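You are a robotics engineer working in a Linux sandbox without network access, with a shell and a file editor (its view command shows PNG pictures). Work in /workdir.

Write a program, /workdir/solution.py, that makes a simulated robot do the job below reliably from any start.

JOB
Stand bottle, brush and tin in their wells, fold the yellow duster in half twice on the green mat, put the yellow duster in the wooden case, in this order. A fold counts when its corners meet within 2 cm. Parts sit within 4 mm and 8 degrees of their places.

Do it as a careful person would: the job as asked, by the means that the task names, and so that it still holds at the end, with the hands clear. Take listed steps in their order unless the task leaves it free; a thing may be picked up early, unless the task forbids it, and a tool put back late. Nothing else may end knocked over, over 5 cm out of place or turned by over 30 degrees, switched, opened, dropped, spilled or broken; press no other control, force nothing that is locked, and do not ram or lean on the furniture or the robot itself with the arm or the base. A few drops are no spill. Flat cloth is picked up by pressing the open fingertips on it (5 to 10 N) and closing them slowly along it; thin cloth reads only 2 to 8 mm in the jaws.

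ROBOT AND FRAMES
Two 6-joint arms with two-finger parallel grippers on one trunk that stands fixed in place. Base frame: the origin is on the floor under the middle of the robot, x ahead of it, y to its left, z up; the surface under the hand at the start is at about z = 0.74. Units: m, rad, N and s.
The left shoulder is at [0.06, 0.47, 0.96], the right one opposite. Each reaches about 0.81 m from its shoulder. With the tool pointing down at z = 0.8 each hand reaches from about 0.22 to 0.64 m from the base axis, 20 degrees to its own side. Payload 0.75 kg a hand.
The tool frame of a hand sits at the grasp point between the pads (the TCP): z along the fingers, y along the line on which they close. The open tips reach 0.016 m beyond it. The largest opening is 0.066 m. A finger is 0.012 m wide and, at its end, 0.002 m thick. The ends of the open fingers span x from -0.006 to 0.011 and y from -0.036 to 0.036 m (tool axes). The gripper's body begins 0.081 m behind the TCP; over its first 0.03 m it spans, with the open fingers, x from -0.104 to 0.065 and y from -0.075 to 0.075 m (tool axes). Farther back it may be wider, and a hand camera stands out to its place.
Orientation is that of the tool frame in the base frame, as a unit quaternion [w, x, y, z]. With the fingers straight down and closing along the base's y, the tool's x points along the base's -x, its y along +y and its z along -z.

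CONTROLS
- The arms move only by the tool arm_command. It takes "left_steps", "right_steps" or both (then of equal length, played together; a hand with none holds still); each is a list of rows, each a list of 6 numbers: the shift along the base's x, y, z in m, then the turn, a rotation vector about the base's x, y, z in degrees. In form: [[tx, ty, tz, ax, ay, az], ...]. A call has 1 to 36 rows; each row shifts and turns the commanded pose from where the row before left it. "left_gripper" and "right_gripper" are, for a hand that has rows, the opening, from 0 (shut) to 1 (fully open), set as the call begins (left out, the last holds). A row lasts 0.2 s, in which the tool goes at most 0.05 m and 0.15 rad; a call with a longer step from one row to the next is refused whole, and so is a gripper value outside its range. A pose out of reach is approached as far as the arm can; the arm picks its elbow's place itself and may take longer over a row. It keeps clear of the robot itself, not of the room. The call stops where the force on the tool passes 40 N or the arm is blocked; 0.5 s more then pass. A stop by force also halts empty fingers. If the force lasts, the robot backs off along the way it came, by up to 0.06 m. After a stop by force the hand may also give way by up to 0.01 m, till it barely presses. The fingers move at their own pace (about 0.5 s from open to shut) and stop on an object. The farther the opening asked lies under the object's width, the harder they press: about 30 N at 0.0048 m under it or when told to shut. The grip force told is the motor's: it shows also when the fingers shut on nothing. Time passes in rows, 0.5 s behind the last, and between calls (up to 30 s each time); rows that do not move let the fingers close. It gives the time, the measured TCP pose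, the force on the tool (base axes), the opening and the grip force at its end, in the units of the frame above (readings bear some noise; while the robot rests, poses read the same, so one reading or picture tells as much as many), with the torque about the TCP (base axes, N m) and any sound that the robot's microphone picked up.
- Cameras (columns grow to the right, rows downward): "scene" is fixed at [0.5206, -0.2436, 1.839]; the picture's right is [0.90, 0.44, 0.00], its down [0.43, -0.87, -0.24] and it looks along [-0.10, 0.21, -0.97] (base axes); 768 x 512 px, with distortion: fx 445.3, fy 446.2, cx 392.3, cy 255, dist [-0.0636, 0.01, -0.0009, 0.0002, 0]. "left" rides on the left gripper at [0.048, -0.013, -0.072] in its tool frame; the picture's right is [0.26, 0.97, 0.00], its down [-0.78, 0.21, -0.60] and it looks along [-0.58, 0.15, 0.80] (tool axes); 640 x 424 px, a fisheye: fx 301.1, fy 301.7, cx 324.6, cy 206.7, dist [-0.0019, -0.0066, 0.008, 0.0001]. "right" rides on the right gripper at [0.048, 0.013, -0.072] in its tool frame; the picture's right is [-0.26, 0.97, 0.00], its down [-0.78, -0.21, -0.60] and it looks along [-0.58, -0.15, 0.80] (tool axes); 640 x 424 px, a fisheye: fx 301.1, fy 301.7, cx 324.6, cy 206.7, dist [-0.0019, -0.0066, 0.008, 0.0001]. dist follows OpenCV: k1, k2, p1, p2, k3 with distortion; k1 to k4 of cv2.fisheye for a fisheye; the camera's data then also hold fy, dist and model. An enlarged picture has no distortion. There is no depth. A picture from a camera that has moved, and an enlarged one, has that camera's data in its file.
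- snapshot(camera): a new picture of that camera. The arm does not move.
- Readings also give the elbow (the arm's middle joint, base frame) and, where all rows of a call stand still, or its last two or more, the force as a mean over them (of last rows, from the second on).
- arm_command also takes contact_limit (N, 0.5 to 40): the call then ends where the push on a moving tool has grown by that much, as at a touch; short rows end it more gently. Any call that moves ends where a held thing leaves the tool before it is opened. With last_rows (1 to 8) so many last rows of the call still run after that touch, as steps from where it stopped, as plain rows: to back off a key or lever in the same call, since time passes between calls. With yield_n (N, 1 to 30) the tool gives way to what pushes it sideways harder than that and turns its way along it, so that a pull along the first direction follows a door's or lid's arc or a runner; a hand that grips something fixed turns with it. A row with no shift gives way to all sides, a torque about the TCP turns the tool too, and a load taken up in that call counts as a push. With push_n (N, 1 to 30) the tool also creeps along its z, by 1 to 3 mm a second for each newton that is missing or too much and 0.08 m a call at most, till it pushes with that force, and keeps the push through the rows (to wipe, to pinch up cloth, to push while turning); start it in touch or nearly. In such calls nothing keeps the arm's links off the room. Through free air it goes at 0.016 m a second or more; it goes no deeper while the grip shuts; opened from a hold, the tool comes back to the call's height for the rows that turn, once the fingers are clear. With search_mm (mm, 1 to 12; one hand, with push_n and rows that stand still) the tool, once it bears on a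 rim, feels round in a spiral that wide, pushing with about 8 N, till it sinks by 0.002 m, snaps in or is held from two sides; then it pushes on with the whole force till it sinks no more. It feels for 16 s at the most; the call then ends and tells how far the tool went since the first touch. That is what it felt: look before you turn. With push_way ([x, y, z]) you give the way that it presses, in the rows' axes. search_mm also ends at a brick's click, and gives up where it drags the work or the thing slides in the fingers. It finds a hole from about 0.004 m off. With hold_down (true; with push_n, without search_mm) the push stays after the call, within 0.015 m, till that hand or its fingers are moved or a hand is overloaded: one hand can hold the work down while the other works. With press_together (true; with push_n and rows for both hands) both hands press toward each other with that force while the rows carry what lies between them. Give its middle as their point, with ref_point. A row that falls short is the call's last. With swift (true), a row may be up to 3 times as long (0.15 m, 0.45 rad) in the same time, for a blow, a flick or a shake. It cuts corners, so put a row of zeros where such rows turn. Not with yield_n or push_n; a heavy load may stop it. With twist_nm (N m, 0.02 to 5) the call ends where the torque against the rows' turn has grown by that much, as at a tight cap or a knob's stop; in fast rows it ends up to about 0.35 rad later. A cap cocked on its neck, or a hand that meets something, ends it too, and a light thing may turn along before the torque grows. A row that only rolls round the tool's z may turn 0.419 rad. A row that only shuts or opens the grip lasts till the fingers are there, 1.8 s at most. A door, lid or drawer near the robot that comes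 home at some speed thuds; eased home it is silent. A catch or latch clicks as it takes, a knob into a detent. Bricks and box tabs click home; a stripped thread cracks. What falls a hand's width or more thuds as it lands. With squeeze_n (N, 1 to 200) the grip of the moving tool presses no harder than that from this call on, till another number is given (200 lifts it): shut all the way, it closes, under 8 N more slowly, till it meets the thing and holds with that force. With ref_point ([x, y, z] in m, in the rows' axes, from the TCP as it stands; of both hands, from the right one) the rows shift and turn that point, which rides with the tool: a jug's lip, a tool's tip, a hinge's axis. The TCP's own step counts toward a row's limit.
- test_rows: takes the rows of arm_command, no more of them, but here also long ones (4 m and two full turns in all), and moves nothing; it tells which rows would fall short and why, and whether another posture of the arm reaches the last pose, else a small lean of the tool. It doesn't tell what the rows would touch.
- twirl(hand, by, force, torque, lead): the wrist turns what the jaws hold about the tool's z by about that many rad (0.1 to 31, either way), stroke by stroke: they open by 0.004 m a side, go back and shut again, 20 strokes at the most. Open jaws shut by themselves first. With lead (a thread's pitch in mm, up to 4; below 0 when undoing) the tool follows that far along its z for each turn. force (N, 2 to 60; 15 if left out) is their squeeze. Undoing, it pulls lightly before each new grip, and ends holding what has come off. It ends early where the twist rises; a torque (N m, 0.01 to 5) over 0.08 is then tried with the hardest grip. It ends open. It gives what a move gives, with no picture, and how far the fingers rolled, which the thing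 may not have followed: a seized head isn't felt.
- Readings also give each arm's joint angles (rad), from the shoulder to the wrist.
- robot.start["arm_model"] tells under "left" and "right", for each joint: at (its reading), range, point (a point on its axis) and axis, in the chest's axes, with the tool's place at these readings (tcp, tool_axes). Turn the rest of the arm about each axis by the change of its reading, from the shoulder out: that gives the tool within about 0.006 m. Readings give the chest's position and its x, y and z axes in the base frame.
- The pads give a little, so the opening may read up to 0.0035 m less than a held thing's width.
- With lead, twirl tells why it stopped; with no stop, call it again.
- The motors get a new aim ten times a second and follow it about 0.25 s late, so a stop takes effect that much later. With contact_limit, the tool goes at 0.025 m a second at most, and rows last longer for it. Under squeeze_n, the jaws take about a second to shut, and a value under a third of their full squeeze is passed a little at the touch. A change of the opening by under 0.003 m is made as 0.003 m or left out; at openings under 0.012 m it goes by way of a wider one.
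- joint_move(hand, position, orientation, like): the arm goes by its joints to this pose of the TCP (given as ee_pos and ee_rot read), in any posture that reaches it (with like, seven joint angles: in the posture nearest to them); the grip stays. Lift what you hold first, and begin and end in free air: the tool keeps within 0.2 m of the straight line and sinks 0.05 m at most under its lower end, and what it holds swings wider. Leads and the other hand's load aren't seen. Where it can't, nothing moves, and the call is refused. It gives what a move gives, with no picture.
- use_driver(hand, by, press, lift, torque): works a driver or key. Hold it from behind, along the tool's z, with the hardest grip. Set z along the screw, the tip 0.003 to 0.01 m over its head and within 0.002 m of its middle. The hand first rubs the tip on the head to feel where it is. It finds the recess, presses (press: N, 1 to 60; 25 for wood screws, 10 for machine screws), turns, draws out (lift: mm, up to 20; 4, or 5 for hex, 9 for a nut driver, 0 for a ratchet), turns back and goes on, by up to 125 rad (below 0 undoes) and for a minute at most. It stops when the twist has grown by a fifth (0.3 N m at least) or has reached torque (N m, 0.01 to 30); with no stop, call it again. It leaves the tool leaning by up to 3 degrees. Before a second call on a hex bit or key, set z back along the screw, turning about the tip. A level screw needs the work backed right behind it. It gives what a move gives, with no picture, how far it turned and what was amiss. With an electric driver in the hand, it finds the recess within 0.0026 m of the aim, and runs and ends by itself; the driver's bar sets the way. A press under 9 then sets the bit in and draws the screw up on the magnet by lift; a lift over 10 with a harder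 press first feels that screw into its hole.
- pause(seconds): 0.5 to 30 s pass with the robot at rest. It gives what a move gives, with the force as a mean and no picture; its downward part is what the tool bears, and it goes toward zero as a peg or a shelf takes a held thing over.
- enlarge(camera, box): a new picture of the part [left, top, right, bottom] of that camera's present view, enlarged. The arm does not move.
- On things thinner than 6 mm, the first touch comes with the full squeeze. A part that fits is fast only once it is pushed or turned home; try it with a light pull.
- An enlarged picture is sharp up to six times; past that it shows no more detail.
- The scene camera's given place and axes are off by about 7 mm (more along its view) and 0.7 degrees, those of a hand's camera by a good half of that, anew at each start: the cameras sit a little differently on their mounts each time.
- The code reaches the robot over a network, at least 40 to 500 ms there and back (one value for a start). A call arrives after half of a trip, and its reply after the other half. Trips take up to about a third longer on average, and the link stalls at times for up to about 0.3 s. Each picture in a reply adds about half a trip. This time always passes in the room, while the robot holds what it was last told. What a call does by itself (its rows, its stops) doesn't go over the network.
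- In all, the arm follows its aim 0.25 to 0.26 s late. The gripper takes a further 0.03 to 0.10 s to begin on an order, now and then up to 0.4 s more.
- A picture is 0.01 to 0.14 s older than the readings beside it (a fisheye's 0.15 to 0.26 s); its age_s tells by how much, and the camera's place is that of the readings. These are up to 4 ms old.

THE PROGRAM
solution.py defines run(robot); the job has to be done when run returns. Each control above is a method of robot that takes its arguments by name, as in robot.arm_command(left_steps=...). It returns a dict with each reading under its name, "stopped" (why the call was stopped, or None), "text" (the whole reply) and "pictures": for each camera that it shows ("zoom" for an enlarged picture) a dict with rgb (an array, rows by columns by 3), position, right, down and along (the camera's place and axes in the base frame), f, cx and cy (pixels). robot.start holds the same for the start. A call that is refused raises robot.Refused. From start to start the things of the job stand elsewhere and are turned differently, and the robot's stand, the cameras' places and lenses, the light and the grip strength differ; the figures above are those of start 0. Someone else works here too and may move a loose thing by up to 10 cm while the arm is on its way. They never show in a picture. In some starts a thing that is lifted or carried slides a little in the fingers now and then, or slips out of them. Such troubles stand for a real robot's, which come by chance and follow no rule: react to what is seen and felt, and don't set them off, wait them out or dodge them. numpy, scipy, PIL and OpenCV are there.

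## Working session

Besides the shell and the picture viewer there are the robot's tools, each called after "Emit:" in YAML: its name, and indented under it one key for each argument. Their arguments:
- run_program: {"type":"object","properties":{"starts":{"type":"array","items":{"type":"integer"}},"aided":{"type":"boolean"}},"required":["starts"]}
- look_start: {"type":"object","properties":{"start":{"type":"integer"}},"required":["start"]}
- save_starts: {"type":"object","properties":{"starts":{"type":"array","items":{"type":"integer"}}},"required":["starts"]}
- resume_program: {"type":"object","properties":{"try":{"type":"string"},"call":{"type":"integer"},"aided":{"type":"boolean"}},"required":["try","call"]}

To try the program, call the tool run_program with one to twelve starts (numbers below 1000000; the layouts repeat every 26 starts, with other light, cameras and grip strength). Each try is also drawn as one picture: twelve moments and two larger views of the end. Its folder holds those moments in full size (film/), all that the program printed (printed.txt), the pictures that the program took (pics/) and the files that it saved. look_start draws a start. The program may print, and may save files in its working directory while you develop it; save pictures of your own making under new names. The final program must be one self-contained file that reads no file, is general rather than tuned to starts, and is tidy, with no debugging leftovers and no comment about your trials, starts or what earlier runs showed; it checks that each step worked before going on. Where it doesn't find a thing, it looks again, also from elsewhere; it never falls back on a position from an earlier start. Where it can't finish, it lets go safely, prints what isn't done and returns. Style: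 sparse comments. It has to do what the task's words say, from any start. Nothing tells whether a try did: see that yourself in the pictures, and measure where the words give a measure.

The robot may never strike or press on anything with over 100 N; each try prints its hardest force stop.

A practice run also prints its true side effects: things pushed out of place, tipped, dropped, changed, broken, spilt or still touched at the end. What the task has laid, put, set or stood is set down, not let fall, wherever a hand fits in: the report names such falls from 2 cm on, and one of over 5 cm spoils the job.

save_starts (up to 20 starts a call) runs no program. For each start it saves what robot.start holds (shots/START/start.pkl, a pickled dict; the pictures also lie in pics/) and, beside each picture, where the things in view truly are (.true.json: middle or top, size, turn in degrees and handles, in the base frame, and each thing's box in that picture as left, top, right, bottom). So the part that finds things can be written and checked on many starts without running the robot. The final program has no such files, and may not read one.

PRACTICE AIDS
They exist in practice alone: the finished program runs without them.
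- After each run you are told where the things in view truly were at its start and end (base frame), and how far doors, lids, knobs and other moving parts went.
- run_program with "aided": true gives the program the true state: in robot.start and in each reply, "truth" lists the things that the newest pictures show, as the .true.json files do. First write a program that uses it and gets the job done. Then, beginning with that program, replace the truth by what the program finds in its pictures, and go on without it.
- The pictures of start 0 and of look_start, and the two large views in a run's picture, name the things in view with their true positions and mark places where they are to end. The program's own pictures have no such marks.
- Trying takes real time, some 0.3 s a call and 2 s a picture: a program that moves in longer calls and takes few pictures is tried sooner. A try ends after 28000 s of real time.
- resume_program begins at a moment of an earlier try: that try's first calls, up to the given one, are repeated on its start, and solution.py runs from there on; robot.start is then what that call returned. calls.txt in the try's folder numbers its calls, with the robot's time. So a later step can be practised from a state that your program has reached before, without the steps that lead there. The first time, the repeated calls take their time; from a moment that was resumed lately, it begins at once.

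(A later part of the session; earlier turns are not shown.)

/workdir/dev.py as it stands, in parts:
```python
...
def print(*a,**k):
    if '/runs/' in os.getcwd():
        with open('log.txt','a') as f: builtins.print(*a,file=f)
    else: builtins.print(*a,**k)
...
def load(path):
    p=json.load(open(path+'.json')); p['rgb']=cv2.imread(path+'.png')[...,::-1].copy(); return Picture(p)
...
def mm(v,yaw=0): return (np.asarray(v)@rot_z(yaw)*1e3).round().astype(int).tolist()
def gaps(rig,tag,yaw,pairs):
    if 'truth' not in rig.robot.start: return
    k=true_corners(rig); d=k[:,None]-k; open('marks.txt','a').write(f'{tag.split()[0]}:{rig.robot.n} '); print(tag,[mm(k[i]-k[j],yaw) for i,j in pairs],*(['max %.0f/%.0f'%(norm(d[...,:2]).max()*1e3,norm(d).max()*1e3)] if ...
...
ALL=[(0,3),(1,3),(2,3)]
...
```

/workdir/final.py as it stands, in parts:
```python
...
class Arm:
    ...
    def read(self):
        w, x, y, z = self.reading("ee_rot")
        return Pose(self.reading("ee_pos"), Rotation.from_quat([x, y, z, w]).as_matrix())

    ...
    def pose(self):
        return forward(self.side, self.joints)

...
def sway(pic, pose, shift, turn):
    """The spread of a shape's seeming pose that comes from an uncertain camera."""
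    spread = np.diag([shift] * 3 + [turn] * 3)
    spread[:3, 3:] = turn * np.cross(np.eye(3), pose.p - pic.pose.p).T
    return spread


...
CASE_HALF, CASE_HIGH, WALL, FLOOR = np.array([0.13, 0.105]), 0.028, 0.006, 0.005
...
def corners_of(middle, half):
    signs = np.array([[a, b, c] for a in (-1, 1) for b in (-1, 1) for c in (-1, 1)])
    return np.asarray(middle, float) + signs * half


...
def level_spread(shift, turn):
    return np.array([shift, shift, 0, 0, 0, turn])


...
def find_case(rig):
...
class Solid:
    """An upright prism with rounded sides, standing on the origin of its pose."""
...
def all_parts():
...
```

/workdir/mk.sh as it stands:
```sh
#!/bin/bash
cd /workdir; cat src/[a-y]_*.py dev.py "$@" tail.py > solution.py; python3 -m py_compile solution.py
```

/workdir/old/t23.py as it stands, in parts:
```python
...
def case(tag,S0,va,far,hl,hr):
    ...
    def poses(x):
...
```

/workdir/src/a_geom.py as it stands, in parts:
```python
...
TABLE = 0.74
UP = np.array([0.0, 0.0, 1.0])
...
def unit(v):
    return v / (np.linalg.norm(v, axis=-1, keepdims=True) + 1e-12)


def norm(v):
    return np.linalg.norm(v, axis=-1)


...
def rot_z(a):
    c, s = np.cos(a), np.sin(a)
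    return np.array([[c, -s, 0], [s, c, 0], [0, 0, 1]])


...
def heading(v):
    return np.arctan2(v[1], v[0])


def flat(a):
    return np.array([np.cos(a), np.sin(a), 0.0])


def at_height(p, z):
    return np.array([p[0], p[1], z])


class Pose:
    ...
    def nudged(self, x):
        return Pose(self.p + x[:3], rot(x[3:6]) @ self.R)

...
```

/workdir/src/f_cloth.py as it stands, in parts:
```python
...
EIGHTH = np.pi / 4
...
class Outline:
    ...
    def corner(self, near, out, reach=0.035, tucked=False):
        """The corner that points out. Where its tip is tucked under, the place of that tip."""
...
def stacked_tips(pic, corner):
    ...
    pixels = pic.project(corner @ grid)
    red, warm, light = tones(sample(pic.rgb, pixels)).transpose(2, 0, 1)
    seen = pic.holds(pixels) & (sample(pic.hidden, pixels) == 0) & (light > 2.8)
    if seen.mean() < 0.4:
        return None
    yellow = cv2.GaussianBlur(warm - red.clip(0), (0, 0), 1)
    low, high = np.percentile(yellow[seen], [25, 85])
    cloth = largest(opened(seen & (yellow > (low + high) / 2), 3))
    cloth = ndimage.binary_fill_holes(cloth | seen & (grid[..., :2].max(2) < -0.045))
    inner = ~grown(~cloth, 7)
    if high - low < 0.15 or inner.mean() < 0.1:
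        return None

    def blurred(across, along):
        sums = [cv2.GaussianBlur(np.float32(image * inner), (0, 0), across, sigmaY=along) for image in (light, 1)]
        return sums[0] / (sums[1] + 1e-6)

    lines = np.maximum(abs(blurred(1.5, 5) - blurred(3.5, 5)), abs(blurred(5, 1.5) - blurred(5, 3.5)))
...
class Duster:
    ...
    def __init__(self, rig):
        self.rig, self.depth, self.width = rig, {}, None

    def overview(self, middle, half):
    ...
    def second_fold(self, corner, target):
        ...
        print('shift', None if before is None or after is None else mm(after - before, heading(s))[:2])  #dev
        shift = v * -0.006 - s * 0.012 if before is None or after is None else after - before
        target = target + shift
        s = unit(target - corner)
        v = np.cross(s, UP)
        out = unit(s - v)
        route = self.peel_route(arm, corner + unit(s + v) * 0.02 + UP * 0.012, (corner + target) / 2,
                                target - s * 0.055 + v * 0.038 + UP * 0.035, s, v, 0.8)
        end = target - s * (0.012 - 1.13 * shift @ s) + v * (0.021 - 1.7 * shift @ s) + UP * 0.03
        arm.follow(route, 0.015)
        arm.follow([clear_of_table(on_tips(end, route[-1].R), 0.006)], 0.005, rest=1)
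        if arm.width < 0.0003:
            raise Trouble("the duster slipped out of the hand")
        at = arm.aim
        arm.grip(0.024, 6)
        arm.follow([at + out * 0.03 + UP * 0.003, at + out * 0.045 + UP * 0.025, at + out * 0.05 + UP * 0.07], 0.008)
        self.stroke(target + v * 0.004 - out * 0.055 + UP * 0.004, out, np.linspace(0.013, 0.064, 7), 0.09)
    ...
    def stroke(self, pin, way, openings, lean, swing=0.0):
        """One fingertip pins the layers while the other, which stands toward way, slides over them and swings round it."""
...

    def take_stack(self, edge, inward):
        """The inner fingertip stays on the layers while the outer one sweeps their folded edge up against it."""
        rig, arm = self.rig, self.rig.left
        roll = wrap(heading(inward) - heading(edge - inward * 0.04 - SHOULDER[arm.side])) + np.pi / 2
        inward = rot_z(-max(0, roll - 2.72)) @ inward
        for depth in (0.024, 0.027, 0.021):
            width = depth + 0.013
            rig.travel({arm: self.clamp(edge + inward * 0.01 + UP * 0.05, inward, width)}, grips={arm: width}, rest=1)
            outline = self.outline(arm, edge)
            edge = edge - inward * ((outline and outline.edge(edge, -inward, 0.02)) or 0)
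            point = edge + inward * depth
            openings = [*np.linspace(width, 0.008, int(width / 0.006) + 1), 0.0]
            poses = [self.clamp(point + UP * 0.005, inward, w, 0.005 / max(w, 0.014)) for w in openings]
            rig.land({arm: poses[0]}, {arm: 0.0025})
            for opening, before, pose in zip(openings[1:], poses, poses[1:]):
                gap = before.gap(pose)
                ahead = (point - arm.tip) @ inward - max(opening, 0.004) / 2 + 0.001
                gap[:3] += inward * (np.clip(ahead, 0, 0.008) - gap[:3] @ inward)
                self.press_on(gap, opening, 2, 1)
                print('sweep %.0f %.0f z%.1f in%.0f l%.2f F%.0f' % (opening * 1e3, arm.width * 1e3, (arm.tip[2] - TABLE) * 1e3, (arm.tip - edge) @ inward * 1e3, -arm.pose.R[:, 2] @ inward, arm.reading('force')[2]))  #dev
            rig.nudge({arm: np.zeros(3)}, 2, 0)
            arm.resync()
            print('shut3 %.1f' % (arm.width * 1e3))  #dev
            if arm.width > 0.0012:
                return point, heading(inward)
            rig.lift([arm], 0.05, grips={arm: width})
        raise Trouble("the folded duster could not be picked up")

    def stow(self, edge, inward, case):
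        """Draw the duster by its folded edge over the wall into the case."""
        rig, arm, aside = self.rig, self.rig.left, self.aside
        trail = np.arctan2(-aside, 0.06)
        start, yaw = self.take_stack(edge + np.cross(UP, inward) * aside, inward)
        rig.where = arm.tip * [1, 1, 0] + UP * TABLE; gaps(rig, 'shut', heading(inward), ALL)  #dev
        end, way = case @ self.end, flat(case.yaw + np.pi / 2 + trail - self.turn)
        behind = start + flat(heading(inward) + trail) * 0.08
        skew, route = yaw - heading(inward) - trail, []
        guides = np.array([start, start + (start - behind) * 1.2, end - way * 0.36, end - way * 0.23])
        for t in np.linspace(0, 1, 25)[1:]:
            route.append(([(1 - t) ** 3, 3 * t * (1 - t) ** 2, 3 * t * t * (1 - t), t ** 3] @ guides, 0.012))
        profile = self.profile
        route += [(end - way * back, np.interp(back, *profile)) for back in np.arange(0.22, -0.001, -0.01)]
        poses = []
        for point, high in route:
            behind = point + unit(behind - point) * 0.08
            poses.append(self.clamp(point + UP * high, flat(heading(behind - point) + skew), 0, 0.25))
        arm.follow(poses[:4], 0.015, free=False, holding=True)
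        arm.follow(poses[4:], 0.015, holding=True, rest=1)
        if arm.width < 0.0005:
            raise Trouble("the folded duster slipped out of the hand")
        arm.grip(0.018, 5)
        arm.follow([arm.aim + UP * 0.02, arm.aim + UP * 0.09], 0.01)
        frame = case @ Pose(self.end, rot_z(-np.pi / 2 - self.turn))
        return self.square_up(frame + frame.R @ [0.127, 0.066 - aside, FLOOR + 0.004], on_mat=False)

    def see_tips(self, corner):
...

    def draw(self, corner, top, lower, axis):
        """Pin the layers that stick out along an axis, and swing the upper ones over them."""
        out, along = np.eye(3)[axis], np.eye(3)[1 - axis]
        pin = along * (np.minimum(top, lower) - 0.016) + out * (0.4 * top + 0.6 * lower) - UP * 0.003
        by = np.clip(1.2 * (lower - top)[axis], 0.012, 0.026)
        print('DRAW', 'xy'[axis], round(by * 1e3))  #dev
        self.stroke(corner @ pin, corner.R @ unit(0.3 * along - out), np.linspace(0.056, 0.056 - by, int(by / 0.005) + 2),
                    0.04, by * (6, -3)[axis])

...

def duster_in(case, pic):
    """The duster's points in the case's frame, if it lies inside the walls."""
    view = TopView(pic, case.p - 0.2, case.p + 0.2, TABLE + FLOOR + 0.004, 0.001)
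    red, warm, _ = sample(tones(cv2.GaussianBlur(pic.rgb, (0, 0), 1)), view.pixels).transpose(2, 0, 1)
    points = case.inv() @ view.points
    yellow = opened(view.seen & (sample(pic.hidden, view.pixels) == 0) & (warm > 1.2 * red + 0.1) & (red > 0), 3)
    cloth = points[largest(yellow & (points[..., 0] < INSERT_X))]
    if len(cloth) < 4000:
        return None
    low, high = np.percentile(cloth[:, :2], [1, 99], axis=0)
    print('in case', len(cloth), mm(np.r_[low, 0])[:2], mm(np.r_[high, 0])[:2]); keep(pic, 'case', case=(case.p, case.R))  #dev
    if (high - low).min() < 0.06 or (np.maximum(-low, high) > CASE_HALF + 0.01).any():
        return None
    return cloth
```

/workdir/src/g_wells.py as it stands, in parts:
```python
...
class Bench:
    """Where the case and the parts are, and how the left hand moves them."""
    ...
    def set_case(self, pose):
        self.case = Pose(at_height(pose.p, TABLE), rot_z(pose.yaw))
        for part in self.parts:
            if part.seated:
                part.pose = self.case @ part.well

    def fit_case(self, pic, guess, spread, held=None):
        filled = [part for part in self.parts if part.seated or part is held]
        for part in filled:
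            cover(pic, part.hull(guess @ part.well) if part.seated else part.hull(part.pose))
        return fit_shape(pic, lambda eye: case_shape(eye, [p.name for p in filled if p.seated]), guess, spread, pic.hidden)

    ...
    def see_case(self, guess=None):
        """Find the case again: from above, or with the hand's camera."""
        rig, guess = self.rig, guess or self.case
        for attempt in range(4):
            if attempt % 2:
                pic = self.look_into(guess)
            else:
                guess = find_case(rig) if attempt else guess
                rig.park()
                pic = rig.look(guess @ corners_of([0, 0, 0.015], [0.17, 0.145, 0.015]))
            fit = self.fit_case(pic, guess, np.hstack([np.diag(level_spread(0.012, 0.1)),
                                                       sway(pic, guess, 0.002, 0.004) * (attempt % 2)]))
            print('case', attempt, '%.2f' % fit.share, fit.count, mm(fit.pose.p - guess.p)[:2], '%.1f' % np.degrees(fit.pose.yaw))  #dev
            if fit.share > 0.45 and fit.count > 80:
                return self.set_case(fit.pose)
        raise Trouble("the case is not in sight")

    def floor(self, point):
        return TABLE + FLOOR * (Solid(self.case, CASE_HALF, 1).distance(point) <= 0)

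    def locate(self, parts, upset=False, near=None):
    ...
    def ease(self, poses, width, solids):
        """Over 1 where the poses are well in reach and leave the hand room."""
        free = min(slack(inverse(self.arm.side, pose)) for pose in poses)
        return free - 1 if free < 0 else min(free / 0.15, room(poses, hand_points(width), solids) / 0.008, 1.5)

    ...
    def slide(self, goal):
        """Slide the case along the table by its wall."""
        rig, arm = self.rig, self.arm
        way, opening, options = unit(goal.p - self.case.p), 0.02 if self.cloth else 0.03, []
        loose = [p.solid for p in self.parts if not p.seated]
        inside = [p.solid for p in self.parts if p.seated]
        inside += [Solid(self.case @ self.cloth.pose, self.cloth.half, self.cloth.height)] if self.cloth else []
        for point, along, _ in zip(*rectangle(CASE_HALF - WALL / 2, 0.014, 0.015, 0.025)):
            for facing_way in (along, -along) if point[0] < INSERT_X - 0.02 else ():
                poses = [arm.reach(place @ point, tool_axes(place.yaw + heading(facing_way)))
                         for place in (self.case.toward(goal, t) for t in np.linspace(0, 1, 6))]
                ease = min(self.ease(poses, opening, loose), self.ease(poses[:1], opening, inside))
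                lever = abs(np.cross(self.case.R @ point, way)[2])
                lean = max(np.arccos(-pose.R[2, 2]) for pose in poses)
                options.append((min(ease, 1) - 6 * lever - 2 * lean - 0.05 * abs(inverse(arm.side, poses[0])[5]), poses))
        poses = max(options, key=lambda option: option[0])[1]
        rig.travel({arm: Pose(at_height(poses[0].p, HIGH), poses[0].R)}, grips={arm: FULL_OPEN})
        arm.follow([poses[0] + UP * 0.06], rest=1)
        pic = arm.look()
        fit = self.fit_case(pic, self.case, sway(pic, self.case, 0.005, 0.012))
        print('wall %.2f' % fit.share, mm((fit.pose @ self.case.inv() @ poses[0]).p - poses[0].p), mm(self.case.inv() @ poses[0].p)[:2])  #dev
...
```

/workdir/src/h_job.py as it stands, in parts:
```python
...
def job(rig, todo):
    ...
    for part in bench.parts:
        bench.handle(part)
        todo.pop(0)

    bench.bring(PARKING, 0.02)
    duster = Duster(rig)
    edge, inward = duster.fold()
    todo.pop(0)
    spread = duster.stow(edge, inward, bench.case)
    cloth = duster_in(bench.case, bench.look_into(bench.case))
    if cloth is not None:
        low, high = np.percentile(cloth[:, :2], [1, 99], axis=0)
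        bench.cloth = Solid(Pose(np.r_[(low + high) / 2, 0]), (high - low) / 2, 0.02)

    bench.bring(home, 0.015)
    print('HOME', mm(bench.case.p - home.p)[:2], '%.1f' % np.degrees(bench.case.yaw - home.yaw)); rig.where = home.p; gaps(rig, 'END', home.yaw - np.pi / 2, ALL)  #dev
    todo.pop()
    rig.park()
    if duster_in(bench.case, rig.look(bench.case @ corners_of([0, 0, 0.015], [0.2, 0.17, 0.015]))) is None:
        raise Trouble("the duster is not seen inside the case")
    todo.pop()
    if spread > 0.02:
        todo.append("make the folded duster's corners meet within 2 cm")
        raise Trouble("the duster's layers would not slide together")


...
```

```bash
cd /workdir && mkdir -p old/148 && cp src/*.py old/148/ && python3 - <<'EOF'
p='src/f_cloth.py'; s=open(p).read()
def rep(a,b):
    global s
    assert s.count(a)==1,a
    s=s.replace(a,b)
rep("(0.012 - 1.13 * shift @ s) + v * (0.021 -","(0.0128 - 1.13 * shift @ s) + v * (0.0215 -")
rep("""    cloth = ndimage.binary_fill_holes(cloth | seen & (grid[..., :2].max(2) < -0.045))
""","""    cloth = ndimage.binary_fill_holes(cloth | seen & (grid.sum(2) < -0.08) & (grid[..., :2].max(2) < -0.015))
""")
rep("self.rig, self.depth, self.width = rig, {}, None","self.rig, self.depth, self.width = rig, {}, None\n        self.top, self.spread = np.zeros(3), np.inf")
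rep("def take_stack(self, edge, inward):","def take_stack(self, edge, inward, deep):")
rep("for depth in (0.024, 0.027, 0.021):","for depth in (deep, deep + 0.003, deep - 0.003):")
a=s.index("    def stow(self"); b=s.index("        behind = start + flat")
s=s[:a]+'''    def stow(self, edge, inward, case):
        """Draw the duster by its folded edge over the wall into the case.

        A deep grip and a slanted crossing of the wall both draw the top layers back, so they suit a long top.
        """
        arm = self.rig.left
        depth = 0.022 + np.clip(self.top @ flat(EIGHTH) - 0.005, 0, 0.008)
        trail = np.clip(0.2 + 12 * self.top[1], 0, 0.28)
        aside = 0.06 * np.tan(trail)
        print('REDO %.0f %.2f' % (depth * 1e3, trail))  #dev
        start, yaw = self.take_stack(edge + np.cross(inward, UP) * aside, inward, depth)
        self.rig.where = arm.tip * [1, 1, 0] + UP * TABLE; gaps(self.rig, 'shut', heading(inward), ALL)  #dev
        end, way = case @ [0.055 * trail - 0.046, 0.062 + 0.018 * trail, 0], flat(case.yaw + np.pi / 2)
'''+s[b:]
rep("profile = self.profile","profile = [0, 0.018, 0.05, 0.16, 0.19, 0.225], [0.016, 0.036, 0.058, 0.058, 0.046, 0.012]")
rep("""        frame = case @ Pose(self.end, rot_z(-np.pi / 2 - self.turn))
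        return self.square_up(frame + frame.R @ [0.127, 0.066 - aside, FLOOR + 0.004], on_mat=False)
""","""        laid = Pose(end, rot_z(heading(-way) - trail))
        self.square_up(laid + laid.R @ [0.151 - depth, 0.066 + aside, FLOOR + 0.004], on_mat=False)
""")
a=s.index("    def draw(self"); b=s.index("def duster_in")
s=s[:a]+'''    def draw(self, corner, top, lower, axis, short):
        """Pin the layers that stick out along an axis, and swing the upper ones over them."""
        out, along = np.eye(3)[axis], np.eye(3)[1 - axis]
        pin = along * np.minimum(top - 0.023, lower - 0.016) + out * (0.4 * top + 0.6 * lower) - UP * 0.003
        by = np.clip(1.2 * short[axis] - 0.8 * max(0, short[1 - axis] - 0.002), 0.012, 0.026)
        swing = by * (6, -3)[axis] * np.clip(0.6 + 70 * (top - lower) @ along, -0.5, 1.2)
        print('DRAW', 'xy'[axis], round(by * 1e3), '%.2f' % swing)  #dev
        self.stroke(corner @ pin, corner.R @ unit(0.3 * along - out),
                    np.linspace(0.056, 0.056 - by, int(by / 0.005) + 2), 0.04, swing)

    def square_up(self, corner, on_mat):
        """Draw the top layers toward the tip that sticks out most, until the tips are seen to meet."""
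        self.spread = np.inf
        for draws in range(5):
            tips = self.see_tips(corner)
            if tips is None:
                continue
            # A wrinkle can pass for the edge of a short top layer, so on the mat the outline has to confirm it.
            if on_mat and tips[0][0] < -0.016 and tips[0][1] > tips[2][1] - 0.008:
                tips[0] = tips[2]
            self.top, self.spread = tips[0], norm(tips[:, None] - tips).max()
            short = (tips[1:] - self.top).diagonal()
            axis = short.argmax()
            if self.spread < 0.0145 + 0.002 * on_mat + 0.001 * draws or short[axis] < 0.007 or draws == 4:
                break
            self.draw(corner, self.top, tips[1 + axis], axis, short)


'''+s[b:]
open(p,'w').write(s)

p='src/g_wells.py'; s=open(p).read()
rep("""        inside += [Solid(self.case @ self.cloth.pose, self.cloth.half, self.cloth.height)] if self.cloth else []
""","""        soft = [Solid(self.case @ self.cloth.pose, self.cloth.half, self.cloth.height)] if self.cloth else []
""")
rep("""ease = min(self.ease(poses, opening, loose), self.ease(poses[:1], opening, inside))
""","""ease = min(self.ease(poses, opening, loose), self.ease(poses[:1], opening, inside),
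                           0.8 + 0.2 * self.ease(poses[:1], opening, soft))
""")
rep("""                guess = find_case(rig) if attempt else guess
                rig.park()
                pic = rig.look(guess @ corners_of([0, 0, 0.015], [0.17, 0.145, 0.015]))
            fit = self.fit_case(pic, guess, np.hstack([np.diag(level_spread(0.012, 0.1)),
                                                       sway(pic, guess, 0.002, 0.004) * (attempt % 2)]))
            print('case', attempt, '%.2f' % fit.share, fit.count, mm(fit.pose.p - guess.p)[:2], '%.1f' % np.degrees(fit.pose.yaw))  #dev
            if fit.share > 0.45 and fit.count > 80:
                return self.set_case(fit.pose)
""","""                guess = find_case(rig) if attempt else guess
                rig.park()
                pic = rig.look(guess @ corners_of([0, 0, 0.015], [0.17, 0.145, 0.015]))
            for turn in (0, 0.25, -0.25):
                near = guess.nudged(np.r_[0, 0, 0, 0, 0, turn])
                for _ in range(3):
                    fit = self.fit_case(pic, near, np.hstack([np.diag(level_spread(0.012, 0.1)),
                                                              sway(pic, near, 0.002, 0.004) * (attempt % 2)]))
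                    print('case', attempt, '%.2f' % fit.share, fit.count, mm(fit.pose.p - guess.p)[:2], '%.1f' % np.degrees(fit.pose.yaw))  #dev
                    if fit.share > 0.45 and fit.count > 80:
                        return self.set_case(fit.pose)
                    near = Pose(at_height(fit.pose.p, TABLE), rot_z(fit.pose.yaw))
""")
open(p,'w').write(s)

p='src/h_job.py'; s=open(p).read()
rep("    spread = duster.stow(edge, inward, bench.case)","    duster.stow(edge, inward, bench.case)")
rep("""        low, high = np.percentile(cloth[:, :2], [1, 99], axis=0)
        bench.cloth = Solid(Pose(np.r_[(low + high) / 2, 0]), (high - low) / 2, 0.02)
""","""        middle, size, degrees = cv2.minAreaRect(np.float32(cloth[:, :2]))
        bench.cloth = Solid(Pose([*middle, 0], rot_z(np.radians(degrees))), np.array(size) / 2 - 0.003, 0.02)
""")
rep("if spread > 0.02:","if duster.spread > 0.022:")
open(p,'w').write(s)
EOF
sed -n '/^def room/,/^def /p;/^class Solid/,/^def /p' src/*.py | head -40
cat > t1.py <<'EOF'
exec(open('base.py').read())
fs=sorted(glob.glob('runs/147_start238/pics/*.png'))[-9:]; 
z=[f for f in fs if 'zoom' in f]; print(z)
p=load(z[0][:-4])
b=Bench.__new__(Bench); b.parts=all_parts()
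for x in b.parts: x.seated=True
class R:
    def park(s): pass
    def look(s,*a): return p
b.rig=R(); b.case=Pose([.525+.03,.11,TABLE]); b.look_into=lambda g: 1/0
import time; t=time.time()
b.see_case(); print(b.case.p,np.degrees(b.case.yaw),time.time()-t)
EOF
python3 t1.py; python3 tp2.py | tail -1; grep -c "" src/f_cloth.py; ./mk.sh
```

```text
class Solid:
    """An upright prism with rounded sides, standing on the origin of its pose."""

    def __init__(self, pose, half, height, radius=0.0):
        self.pose, self.half, self.height, self.radius = pose, np.array(half), height, radius

    def distance(self, points):
        p = (points - self.pose.p) @ self.pose.R
        side = np.abs(p[..., :2]) - self.half
        side = norm(side.clip(0)) + side.max(-1).clip(None, 0) - self.radius
        top = np.abs(p[..., 2] - self.height / 2) - self.height / 2
        return np.hypot(side.clip(0), top.clip(0)) + np.maximum(side, top).clip(None, 0)


FURNITURE = [Solid(Pose(), [0.18, 0.8], 0.86), Solid(Pose(), [2, 2], TABLE - 0.006)]


def case_solids(case):
def room(poses, points, solids):
    """The least gap between points that ride on the poses and the solids."""
    points = np.vstack([pose @ points for pose in poses])
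    return min(solid.distance(points).min() for solid in solids + FURNITURE)


def rolled(pose, angle):
['runs/147_start238/pics/309_zoom.png']
case 0 0.31 90 [19, 30] -0.7
case 0 0.29 83 [19, 69] -0.7
case 0 0.21 61 [19, 86] -0.6
case 0 0.31 78 [13, 3] 22.5
case 0 0.31 76 [13, 3] 22.5
case 0 0.31 76 [13, 3] 22.6
case 0 0.09 15 [10, 10] -8.4
case 0 0.22 27 [19, 24] -0.7
case 0 0.91 183 [-12, 63] 22.5
[0.5431 0.1733 0.74  ] 22.460589795134055 1.6165127754211426
304 median 2.5 >5: 60 >8: 25 >15: 10 bias [-1.2118  0.1323] 15
596
```

Emit:
run_program:
  starts: [256,258,260,261,263,265,266,269,272,274,277,279]
  aided: true

```text
start 256: the program ran to its end; ended at 503 s after 278 calls; force stops 1, the hardest at 40 N; side effects: none; picture: runs/149_start256/film.png
truly, at the start (base frame, m): fluid bottle middle [0.702, 0.239, 0.782], turned -169.0 degrees; record brush middle [0.372, 0.361, 0.759], turned 133.0 degrees; putty tin middle [0.455, 0.34, 0.757], turned 44.0 degrees; yellow duster middle [0.549, -0.146, 0.74], its own corners [[0.435, 0.018, 0.741], [0.403, -0.27, 0.741], [0.655, -0.303, 0.741], [0.686, -0.016, 0.743]], 100% lying open; green mat top [0.435, 0.02, 0.74], turned 90.0 degrees; wooden case top [0.496, 0.16, 0.745], turned -90.0 degrees; wooden case middle [0.525, 0.16, 0.755], turned -90.0 degrees
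truly, at the end (base frame, m): fluid bottle middle [0.625, 0.239, 0.787], turned 73.0 degrees; record brush middle [0.628, 0.168, 0.764], turned 92.0 degrees; putty tin middle [0.629, 0.093, 0.762], turned 106.0 degrees; yellow duster middle [0.489, 0.173, 0.751], its own corners [[0.542, 0.095, 0.751], [0.535, 0.103, 0.757], [0.532, 0.099, 0.756], [0.541, 0.095, 0.746]], 26% lying open; green mat top [0.435, 0.02, 0.74], turned 90.0 degrees; wooden case top [0.5, 0.162, 0.745], turned -88.0 degrees; switch spacer middle [0.475, -0.682, 0.807], turned -90.0 degrees; switch spacer middle [0.475, -0.618, 0.807], turned -90.0 degrees; green wafer middle [0.475, -0.65, 0.795], turned -90.0 degrees; switch spacer middle [0.475, -0.618, 0.783], turned -90.0 degrees; selector base middle [0.475, -0.65, 0.8], turned -90.0 degrees; new wafer middle [0.45, -0.845, 0.765], turned -90.0 degrees; scrap tray middle [0.49, -0.45, 0.752], turned -90.0 degrees; scale plate middle [0.545, -0.845, 0.764], turned -90.0 degrees; parking board middle [0.55, -0.845, 0.751], turned -90.0 degrees

start 258: the program ran to its end; ended at 737 s after 452 calls; force stops 2, the hardest at 40 N; side effects: none; picture: runs/149_start258/film.png
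truly, at the start (base frame, m): fluid bottle middle [0.459, 0.168, 0.782], turned -23.0 degrees; record brush middle [0.287, 0.099, 0.759], turned 40.0 degrees; putty tin middle [0.569, 0.226, 0.757], turned 11.0 degrees; yellow duster middle [0.531, -0.313, 0.74], its own corners [[0.424, -0.145, 0.741], [0.38, -0.431, 0.741], [0.629, -0.475, 0.741], [0.674, -0.19, 0.743]], 100% lying open; green mat top [0.435, -0.13, 0.74], turned 90.0 degrees; wooden case top [0.496, 0.01, 0.745], turned -90.0 degrees; wooden case middle [0.525, 0.01, 0.755], turned -90.0 degrees
truly, at the end (base frame, m): fluid bottle middle [0.62, 0.085, 0.787], turned 55.0 degrees; record brush middle [0.622, 0.015, 0.764], turned 91.0 degrees; putty tin middle [0.624, -0.059, 0.762], turned -109.0 degrees; yellow duster middle [0.488, 0.0, 0.748], its own corners [[0.532, -0.085, 0.75], [0.535, -0.082, 0.76], [0.527, -0.078, 0.755], [0.535, -0.064, 0.746]], 28% lying open; green mat top [0.435, -0.13, 0.74], turned 90.0 degrees; wooden case top [0.495, 0.011, 0.745], turned -89.0 degrees; switch spacer middle [0.475, -0.768, 0.807], turned -90.0 degrees; switch spacer middle [0.475, -0.768, 0.783], turned -90.0 degrees; green wafer middle [0.475, -0.8, 0.795], turned -90.0 degrees; switch spacer middle [0.475, -0.832, 0.807], turned -90.0 degrees; scrap tray middle [0.49, -0.6, 0.752], turned -90.0 degrees; selector base middle [0.475, -0.8, 0.8], turned -90.0 degrees

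start 260: the program ran to its end; ended at 686 s after 441 calls; force stops 2, the hardest at 40 N; side effects: none; picture: runs/149_start260/film.png
truly, at the start (base frame, m): fluid bottle middle [0.514, 0.292, 0.782], turned -84.0 degrees; record brush middle [0.303, 0.301, 0.759], turned 68.0 degrees; putty tin middle [0.591, 0.306, 0.757], turned -131.0 degrees; yellow duster middle [0.525, -0.204, 0.74], its own corners [[0.407, -0.043, 0.741], [0.382, -0.331, 0.741], [0.634, -0.359, 0.741], [0.659, -0.071, 0.743]], 100% lying open; green mat top [0.435, -0.03, 0.74], turned 90.0 degrees; wooden case top [0.496, 0.11, 0.745], turned -90.0 degrees; wooden case middle [0.525, 0.11, 0.755], turned -90.0 degrees
truly, at the end (base frame, m): fluid bottle middle [0.623, 0.209, 0.784], turned -145.0 degrees; record brush middle [0.626, 0.118, 0.764], turned 91.0 degrees; putty tin middle [0.629, 0.045, 0.762], turned -69.0 degrees; yellow duster middle [0.523, 0.081, 0.753], its own corners [[0.56, 0.01, 0.78], [0.571, 0.011, 0.777], [0.59, 0.012, 0.773], [0.583, 0.039, 0.746]], 25% lying open; green mat top [0.435, -0.03, 0.74], turned 90.0 degrees; wooden case top [0.5, 0.115, 0.745], turned -89.0 degrees; switch spacer middle [0.475, -0.668, 0.807], turned -90.0 degrees; switch spacer middle [0.475, -0.732, 0.807], turned -90.0 degrees; green wafer middle [0.475, -0.7, 0.795], turned -90.0 degrees; switch spacer middle [0.475, -0.668, 0.783], turned -90.0 degrees; selector base middle [0.475, -0.7, 0.8], turned -90.0 degrees; scrap tray middle [0.49, -0.5, 0.752], turned -90.0 degrees; new wafer middle [0.45, -0.895, 0.765], turned -90.0 degrees

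start 261: the program ran to its end; ended at 455 s after 291 calls; force stops 2, the hardest at 40 N; side effects: none; picture: runs/149_start261/film.png
truly, at the start (base frame, m): fluid bottle middle [0.634, 0.312, 0.782], turned -109.0 degrees; record brush middle [0.308, 0.303, 0.759], turned 137.0 degrees; putty tin middle [0.46, 0.299, 0.757], turned -156.0 degrees; yellow duster middle [0.522, -0.233, 0.74], its own corners [[0.376, -0.098, 0.741], [0.406, -0.385, 0.741], [0.658, -0.365, 0.741], [0.629, -0.078, 0.743]], 100% lying open; green mat top [0.435, -0.03, 0.74], turned 90.0 degrees; wooden case top [0.496, 0.11, 0.745], turned -90.0 degrees; wooden case middle [0.525, 0.11, 0.755], turned -90.0 degrees
truly, at the end (base frame, m): fluid bottle middle [0.623, 0.186, 0.787], turned -135.0 degrees; record brush middle [0.627, 0.114, 0.764], turned 93.0 degrees; putty tin middle [0.628, 0.041, 0.762], turned -169.0 degrees; yellow duster middle [0.501, 0.114, 0.749], its own corners [[0.538, 0.034, 0.747], [0.542, 0.038, 0.748], [0.552, 0.036, 0.748], [0.543, 0.031, 0.746]], 28% lying open; green mat top [0.435, -0.03, 0.74], turned 90.0 degrees; wooden case top [0.5, 0.107, 0.745], turned -88.0 degrees; switch spacer middle [0.475, -0.668, 0.807], turned -90.0 degrees; switch spacer middle [0.475, -0.732, 0.807], turned -90.0 degrees; green wafer middle [0.475, -0.7, 0.795], turned -90.0 degrees; switch spacer middle [0.475, -0.668, 0.783], turned -90.0 degrees; selector base middle [0.475, -0.7, 0.8], turned -90.0 degrees; scrap tray middle [0.49, -0.5, 0.752], turned -90.0 degrees; new wafer middle [0.45, -0.895, 0.765], turned -90.0 degrees

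start 263: the program ran to its end; ended at 515 s after 338 calls; force stops 2, the hardest at 40 N; side effects: none; picture: runs/149_start263/film.png
truly, at the start (base frame, m): fluid bottle middle [0.598, 0.371, 0.782], turned 158.0 degrees; record brush middle [0.685, 0.352, 0.759], turned 141.0 degrees; putty tin middle [0.308, 0.308, 0.757], turned 151.0 degrees; yellow duster middle [0.498, -0.175, 0.74], its own corners [[0.372, -0.02, 0.741], [0.362, -0.309, 0.741], [0.615, -0.323, 0.741], [0.625, -0.035, 0.743]], 100% lying open; green mat top [0.435, 0.02, 0.74], turned 90.0 degrees; wooden case top [0.496, 0.16, 0.745], turned -90.0 degrees; wooden case middle [0.525, 0.16, 0.755], turned -90.0 degrees
truly, at the end (base frame, m): fluid bottle middle [0.63, 0.24, 0.787], turned -140.0 degrees; record brush middle [0.633, 0.17, 0.764], turned -88.0 degrees; putty tin middle [0.634, 0.094, 0.762], turned -130.0 degrees; yellow duster middle [0.494, 0.165, 0.751], its own corners [[0.559, 0.094, 0.753], [0.549, 0.107, 0.755], [0.545, 0.097, 0.755], [0.551, 0.094, 0.746]], 26% lying open; green mat top [0.435, 0.02, 0.74], turned 90.0 degrees; wooden case top [0.505, 0.163, 0.745], turned -88.0 degrees; switch spacer middle [0.475, -0.682, 0.807], turned -90.0 degrees; switch spacer middle [0.475, -0.618, 0.807], turned -90.0 degrees; green wafer middle [0.475, -0.65, 0.795], turned -90.0 degrees; switch spacer middle [0.475, -0.618, 0.783], turned -90.0 degrees; selector base middle [0.475, -0.65, 0.8], turned -90.0 degrees; new wafer middle [0.45, -0.845, 0.765], turned -90.0 degrees; scrap tray middle [0.49, -0.45, 0.752], turned -90.0 degrees; scale plate middle [0.545, -0.845, 0.764], turned -90.0 degrees; parking board middle [0.55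, -0.845, 0.751], turned -90.0 degrees

start 265: the program ran to its end; ended at 528 s after 321 calls; force stops 1, the hardest at 40 N; side effects: none; picture: runs/149_start265/film.png
truly, at the start (base frame, m): fluid bottle middle [0.699, 0.239, 0.782], turned 128.0 degrees; record brush middle [0.219, 0.2, 0.759], turned -72.0 degrees; putty tin middle [0.565, 0.284, 0.757], turned -22.0 degrees; yellow duster middle [0.568, -0.205, 0.74], its own corners [[0.402, -0.096, 0.741], [0.479, -0.374, 0.741], [0.725, -0.312, 0.741], [0.648, -0.034, 0.743]], 100% lying open; green mat top [0.435, -0.03, 0.74], turned 90.0 degrees; wooden case top [0.496, 0.11, 0.745], turned -90.0 degrees
truly, at the end (base frame, m): fluid bottle middle [0.627, 0.188, 0.787], turned 6.0 degrees; record brush middle [0.63, 0.117, 0.764], turned -89.0 degrees; putty tin middle [0.632, 0.043, 0.762], turned -52.0 degrees; yellow duster middle [0.493, 0.121, 0.75], its own corners [[0.544, 0.046, 0.752], [0.533, 0.048, 0.752], [0.538, 0.048, 0.755], [0.54, 0.041, 0.746]], 26% lying open; green mat top [0.435, -0.03, 0.74], turned 90.0 degrees; wooden case top [0.502, 0.113, 0.745], turned -89.0 degrees; switch spacer middle [0.475, -0.668, 0.807], turned -90.0 degrees; switch spacer middle [0.475, -0.732, 0.807], turned -90.0 degrees; green wafer middle [0.475, -0.7, 0.795], turned -90.0 degrees; switch spacer middle [0.475, -0.668, 0.783], turned -90.0 degrees; selector base middle [0.475, -0.7, 0.8], turned -90.0 degrees; scrap tray middle [0.49, -0.5, 0.752], turned -90.0 degrees; new wafer middle [0.45, -0.895, 0.765], turned -90.0 degrees

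start 266: the program ran to its end; ended at 1056 s after 549 calls; force stops 1, the hardest at 40 N; side effects: none; picture: runs/149_start266/film.png
truly, at the start (base frame, m): fluid bottle middle [0.393, 0.061, 0.782], turned 27.0 degrees; record brush middle [0.541, 0.217, 0.759], turned 1.0 degrees; putty tin middle [0.288, 0.166, 0.757], turned -77.0 degrees; yellow duster middle [0.557, -0.335, 0.74], its own corners [[0.487, -0.148, 0.741], [0.386, -0.419, 0.741], [0.621, -0.513, 0.741], [0.722, -0.243, 0.743]], 100% lying open; green mat top [0.485, -0.13, 0.74], turned 90.0 degrees; wooden case top [0.546, 0.01, 0.745], turned -90.0 degrees; wooden case middle [0.575, 0.01, 0.755], turned -90.0 degrees
truly, at the end (base frame, m): fluid bottle middle [0.673, 0.096, 0.787], turned 112.0 degrees; record brush middle [0.675, 0.022, 0.764], turned 92.0 degrees; putty tin middle [0.679, -0.052, 0.762], turned -61.0 degrees; yellow duster middle [0.54, 0.023, 0.749], its own corners [[0.599, -0.046, 0.754], [0.58, -0.056, 0.753], [0.591, -0.047, 0.755], [0.59, -0.051, 0.746]], 27% lying open; green mat top [0.485, -0.13, 0.74], turned 90.0 degrees; wooden case top [0.547, 0.017, 0.745], turned -88.0 degrees; switch spacer middle [0.525, -0.768, 0.807], turned -90.0 degrees; switch spacer middle [0.525, -0.768, 0.783], turned -90.0 degrees; green wafer middle [0.525, -0.8, 0.795], turned -90.0 degrees; switch spacer middle [0.525, -0.832, 0.807], turned -90.0 degrees; scrap tray middle [0.54, -0.6, 0.752], turned -90.0 degrees; selector base middle [0.525, -0.8, 0.8], turned -90.0 degrees

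start 269: the program ran to its end; ended at 456 s after 298 calls; force stops 2, the hardest at 40 N; side effects: none; picture: runs/149_start269/film.png
truly, at the start (base frame, m): fluid bottle middle [0.639, 0.258, 0.782], turned -30.0 degrees; record brush middle [0.511, 0.292, 0.759], turned 8.0 degrees; putty tin middle [0.322, 0.157, 0.757], turned -118.0 degrees; yellow duster middle [0.52, -0.242, 0.74], its own corners [[0.366, -0.116, 0.741], [0.414, -0.401, 0.741], [0.665, -0.365, 0.741], [0.617, -0.08, 0.743]], 100% lying open; green mat top [0.435, -0.03, 0.74], turned 90.0 degrees; wooden case top [0.496, 0.11, 0.745], turned -90.0 degrees; wooden case middle [0.525, 0.11, 0.755], turned -90.0 degrees
truly, at the end (base frame, m): fluid bottle middle [0.631, 0.188, 0.787], turned -59.0 degrees; record brush middle [0.63, 0.116, 0.764], turned -89.0 degrees; putty tin middle [0.633, 0.041, 0.762], turned -122.0 degrees; yellow duster middle [0.503, 0.124, 0.751], its own corners [[0.551, 0.048, 0.752], [0.553, 0.052, 0.753], [0.552, 0.051, 0.754], [0.548, 0.048, 0.746]], 24% lying open; green mat top [0.435, -0.03, 0.74], turned 90.0 degrees; wooden case top [0.504, 0.111, 0.745], turned -89.0 degrees; switch spacer middle [0.475, -0.668, 0.807], turned -90.0 degrees; switch spacer middle [0.475, -0.732, 0.807], turned -90.0 degrees; green wafer middle [0.475, -0.7, 0.795], turned -90.0 degrees; switch spacer middle [0.475, -0.668, 0.783], turned -90.0 degrees; selector base middle [0.475, -0.7, 0.8], turned -90.0 degrees; scrap tray middle [0.49, -0.5, 0.752], turned -90.0 degrees; new wafer middle [0.45, -0.895, 0.765], turned -90.0 degrees; burnt wafer middle [0.61, -0.71, 0.743], turned -98.0 degrees; scale plate middle [0.545, -0.895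, 0.764], turned -90.0 degrees

start 272: the program ran to its end; ended at 484 s after 294 calls; force stops 0; side effects: none; picture: runs/149_start272/film.png
truly, at the start (base frame, m): fluid bottle middle [0.653, 0.265, 0.782], turned 36.0 degrees; record brush middle [0.481, 0.302, 0.759], turned 175.0 degrees; putty tin middle [0.284, 0.19, 0.757], turned 169.0 degrees; yellow duster middle [0.485, -0.213, 0.74], its own corners [[0.382, -0.043, 0.741], [0.331, -0.327, 0.741], [0.58, -0.378, 0.741], [0.631, -0.093, 0.743]], 100% lying open; green mat top [0.435, -0.03, 0.74], turned 90.0 degrees; wooden case top [0.496, 0.11, 0.745], turned -90.0 degrees; wooden case middle [0.525, 0.11, 0.755], turned -90.0 degrees
truly, at the end (base frame, m): fluid bottle middle [0.628, 0.189, 0.787], turned 5.0 degrees; record brush middle [0.628, 0.117, 0.764], turned 91.0 degrees; putty tin middle [0.629, 0.043, 0.762], turned 165.0 degrees; yellow duster middle [0.505, 0.12, 0.75], its own corners [[0.531, 0.038, 0.747], [0.546, 0.039, 0.746], [0.55, 0.033, 0.748], [0.532, 0.039, 0.746]], 27% lying open; green mat top [0.435, -0.03, 0.74], turned 90.0 degrees; wooden case top [0.501, 0.114, 0.745], turned -89.0 degrees; switch spacer middle [0.475, -0.668, 0.807], turned -90.0 degrees; switch spacer middle [0.475, -0.732, 0.807], turned -90.0 degrees; green wafer middle [0.475, -0.7, 0.795], turned -90.0 degrees; switch spacer middle [0.475, -0.668, 0.783], turned -90.0 degrees; selector base middle [0.475, -0.7, 0.8], turned -90.0 degrees; scrap tray middle [0.49, -0.5, 0.752], turned -90.0 degrees; new wafer middle [0.45, -0.895, 0.765], turned -90.0 degrees

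start 274: the program ran to its end; ended at 673 s after 426 calls; force stops 2, the hardest at 40 N; side effects: none; picture: runs/149_start274/film.png
truly, at the start (base frame, m): fluid bottle middle [0.555, 0.272, 0.782], turned -86.0 degrees; record brush middle [0.319, 0.129, 0.759], turned -114.0 degrees; putty tin middle [0.406, 0.213, 0.757], turned -65.0 degrees; yellow duster middle [0.464, -0.269, 0.74], its own corners [[0.341, -0.111, 0.741], [0.325, -0.4, 0.741], [0.578, -0.42, 0.741], [0.594, -0.132, 0.743]], 100% lying open; green mat top [0.435, -0.08, 0.74], turned 90.0 degrees; wooden case top [0.496, 0.06, 0.745], turned -90.0 degrees; wooden case middle [0.525, 0.06, 0.755], turned -90.0 degrees
truly, at the end (base frame, m): fluid bottle middle [0.627, 0.129, 0.778], turned -115.0 degrees; record brush middle [0.628, 0.065, 0.764], turned -89.0 degrees; putty tin middle [0.632, -0.01, 0.762], turned -2.0 degrees; yellow duster middle [0.492, 0.064, 0.75], its own corners [[0.524, -0.02, 0.751], [0.521, -0.018, 0.756], [0.536, -0.018, 0.752], [0.529, -0.015, 0.746]], 27% lying open; green mat top [0.435, -0.08, 0.74], turned 90.0 degrees; wooden case top [0.502, 0.059, 0.745], turned -89.0 degrees; switch spacer middle [0.475, -0.718, 0.807], turned -90.0 degrees; green wafer middle [0.475, -0.75, 0.795], turned -90.0 degrees; switch spacer middle [0.475, -0.718, 0.783], turned -90.0 degrees; switch spacer middle [0.475, -0.782, 0.807], turned -90.0 degrees; selector base middle [0.475, -0.75, 0.8], turned -90.0 degrees; scrap tray middle [0.49, -0.55, 0.752], turned -90.0 degrees; new wafer middle [0.45, -0.945, 0.765], turned -90.0 degrees

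start 277: the program ran to its end; ended at 499 s after 285 calls; force stops 2, the hardest at 40 N; side effects: none; picture: runs/149_start277/film.png
truly, at the start (base frame, m): fluid bottle middle [0.441, 0.234, 0.782], turned 60.0 degrees; record brush middle [0.558, 0.277, 0.759], turned -19.0 degrees; putty tin middle [0.281, 0.099, 0.757], turned 50.0 degrees; yellow duster middle [0.493, -0.238, 0.74], its own corners [[0.356, -0.094, 0.741], [0.368, -0.383, 0.741], [0.621, -0.378, 0.741], [0.609, -0.089, 0.743]], 100% lying open; green mat top [0.435, -0.08, 0.74], turned 90.0 degrees; wooden case top [0.496, 0.06, 0.745], turned -90.0 degrees; wooden case middle [0.525, 0.06, 0.755], turned -90.0 degrees
truly, at the end (base frame, m): fluid bottle middle [0.627, 0.141, 0.787], turned 47.0 degrees; record brush middle [0.628, 0.071, 0.764], turned -88.0 degrees; putty tin middle [0.631, -0.002, 0.762], turned -7.0 degrees; yellow duster middle [0.498, 0.074, 0.749], its own corners [[0.545, -0.002, 0.749], [0.543, -0.002, 0.751], [0.549, 0.002, 0.75], [0.541, -0.006, 0.746]], 27% lying open; green mat top [0.435, -0.08, 0.74], turned 90.0 degrees; wooden case top [0.501, 0.065, 0.745], turned -88.0 degrees; switch spacer middle [0.475, -0.718, 0.807], turned -90.0 degrees; green wafer middle [0.475, -0.75, 0.795], turned -90.0 degrees; switch spacer middle [0.475, -0.718, 0.783], turned -90.0 degrees; switch spacer middle [0.475, -0.782, 0.807], turned -90.0 degrees; selector base middle [0.475, -0.75, 0.8], turned -90.0 degrees; scrap tray middle [0.49, -0.55, 0.752], turned -90.0 degrees; new wafer middle [0.45, -0.945, 0.765], turned -90.0 degrees

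start 279: the program ran to its end; ended at 459 s after 282 calls; force stops 1, the hardest at 40 N; side effects: none; picture: runs/149_start279/film.png
truly, at the start (base frame, m): fluid bottle middle [0.702, 0.215, 0.782], turned -117.0 degrees; record brush middle [0.525, 0.243, 0.759], turned 25.0 degrees; putty tin middle [0.275, 0.2, 0.757], turned 29.0 degrees; yellow duster middle [0.485, -0.251, 0.74], its own corners [[0.381, -0.081, 0.741], [0.332, -0.366, 0.741], [0.581, -0.414, 0.741], [0.63, -0.129, 0.743]], 100% lying open; green mat top [0.435, -0.08, 0.74], turned 90.0 degrees; wooden case top [0.496, 0.06, 0.745], turned -90.0 degrees; wooden case middle [0.525, 0.06, 0.755], turned -90.0 degrees
truly, at the end (base frame, m): fluid bottle middle [0.632, 0.141, 0.787], turned 155.0 degrees; record brush middle [0.634, 0.068, 0.764], turned -88.0 degrees; putty tin middle [0.637, -0.007, 0.762], turned 119.0 degrees; yellow duster middle [0.507, 0.071, 0.749], its own corners [[0.543, -0.009, 0.753], [0.544, -0.008, 0.757], [0.553, -0.004, 0.753], [0.55, -0.014, 0.746]], 27% lying open; green mat top [0.435, -0.08, 0.74], turned 90.0 degrees; wooden case top [0.506, 0.063, 0.745], turned -88.0 degrees; switch spacer middle [0.475, -0.718, 0.807], turned -90.0 degrees; switch spacer middle [0.475, -0.718, 0.783], turned -90.0 degrees; green wafer middle [0.475, -0.75, 0.795], turned -90.0 degrees; switch spacer middle [0.475, -0.782, 0.807], turned -90.0 degrees; selector base middle [0.475, -0.75, 0.8], turned -90.0 degrees; scrap tray middle [0.49, -0.55, 0.752], turned -90.0 degrees; new wafer middle [0.45, -0.945, 0.765], turned -90.0 degrees
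```

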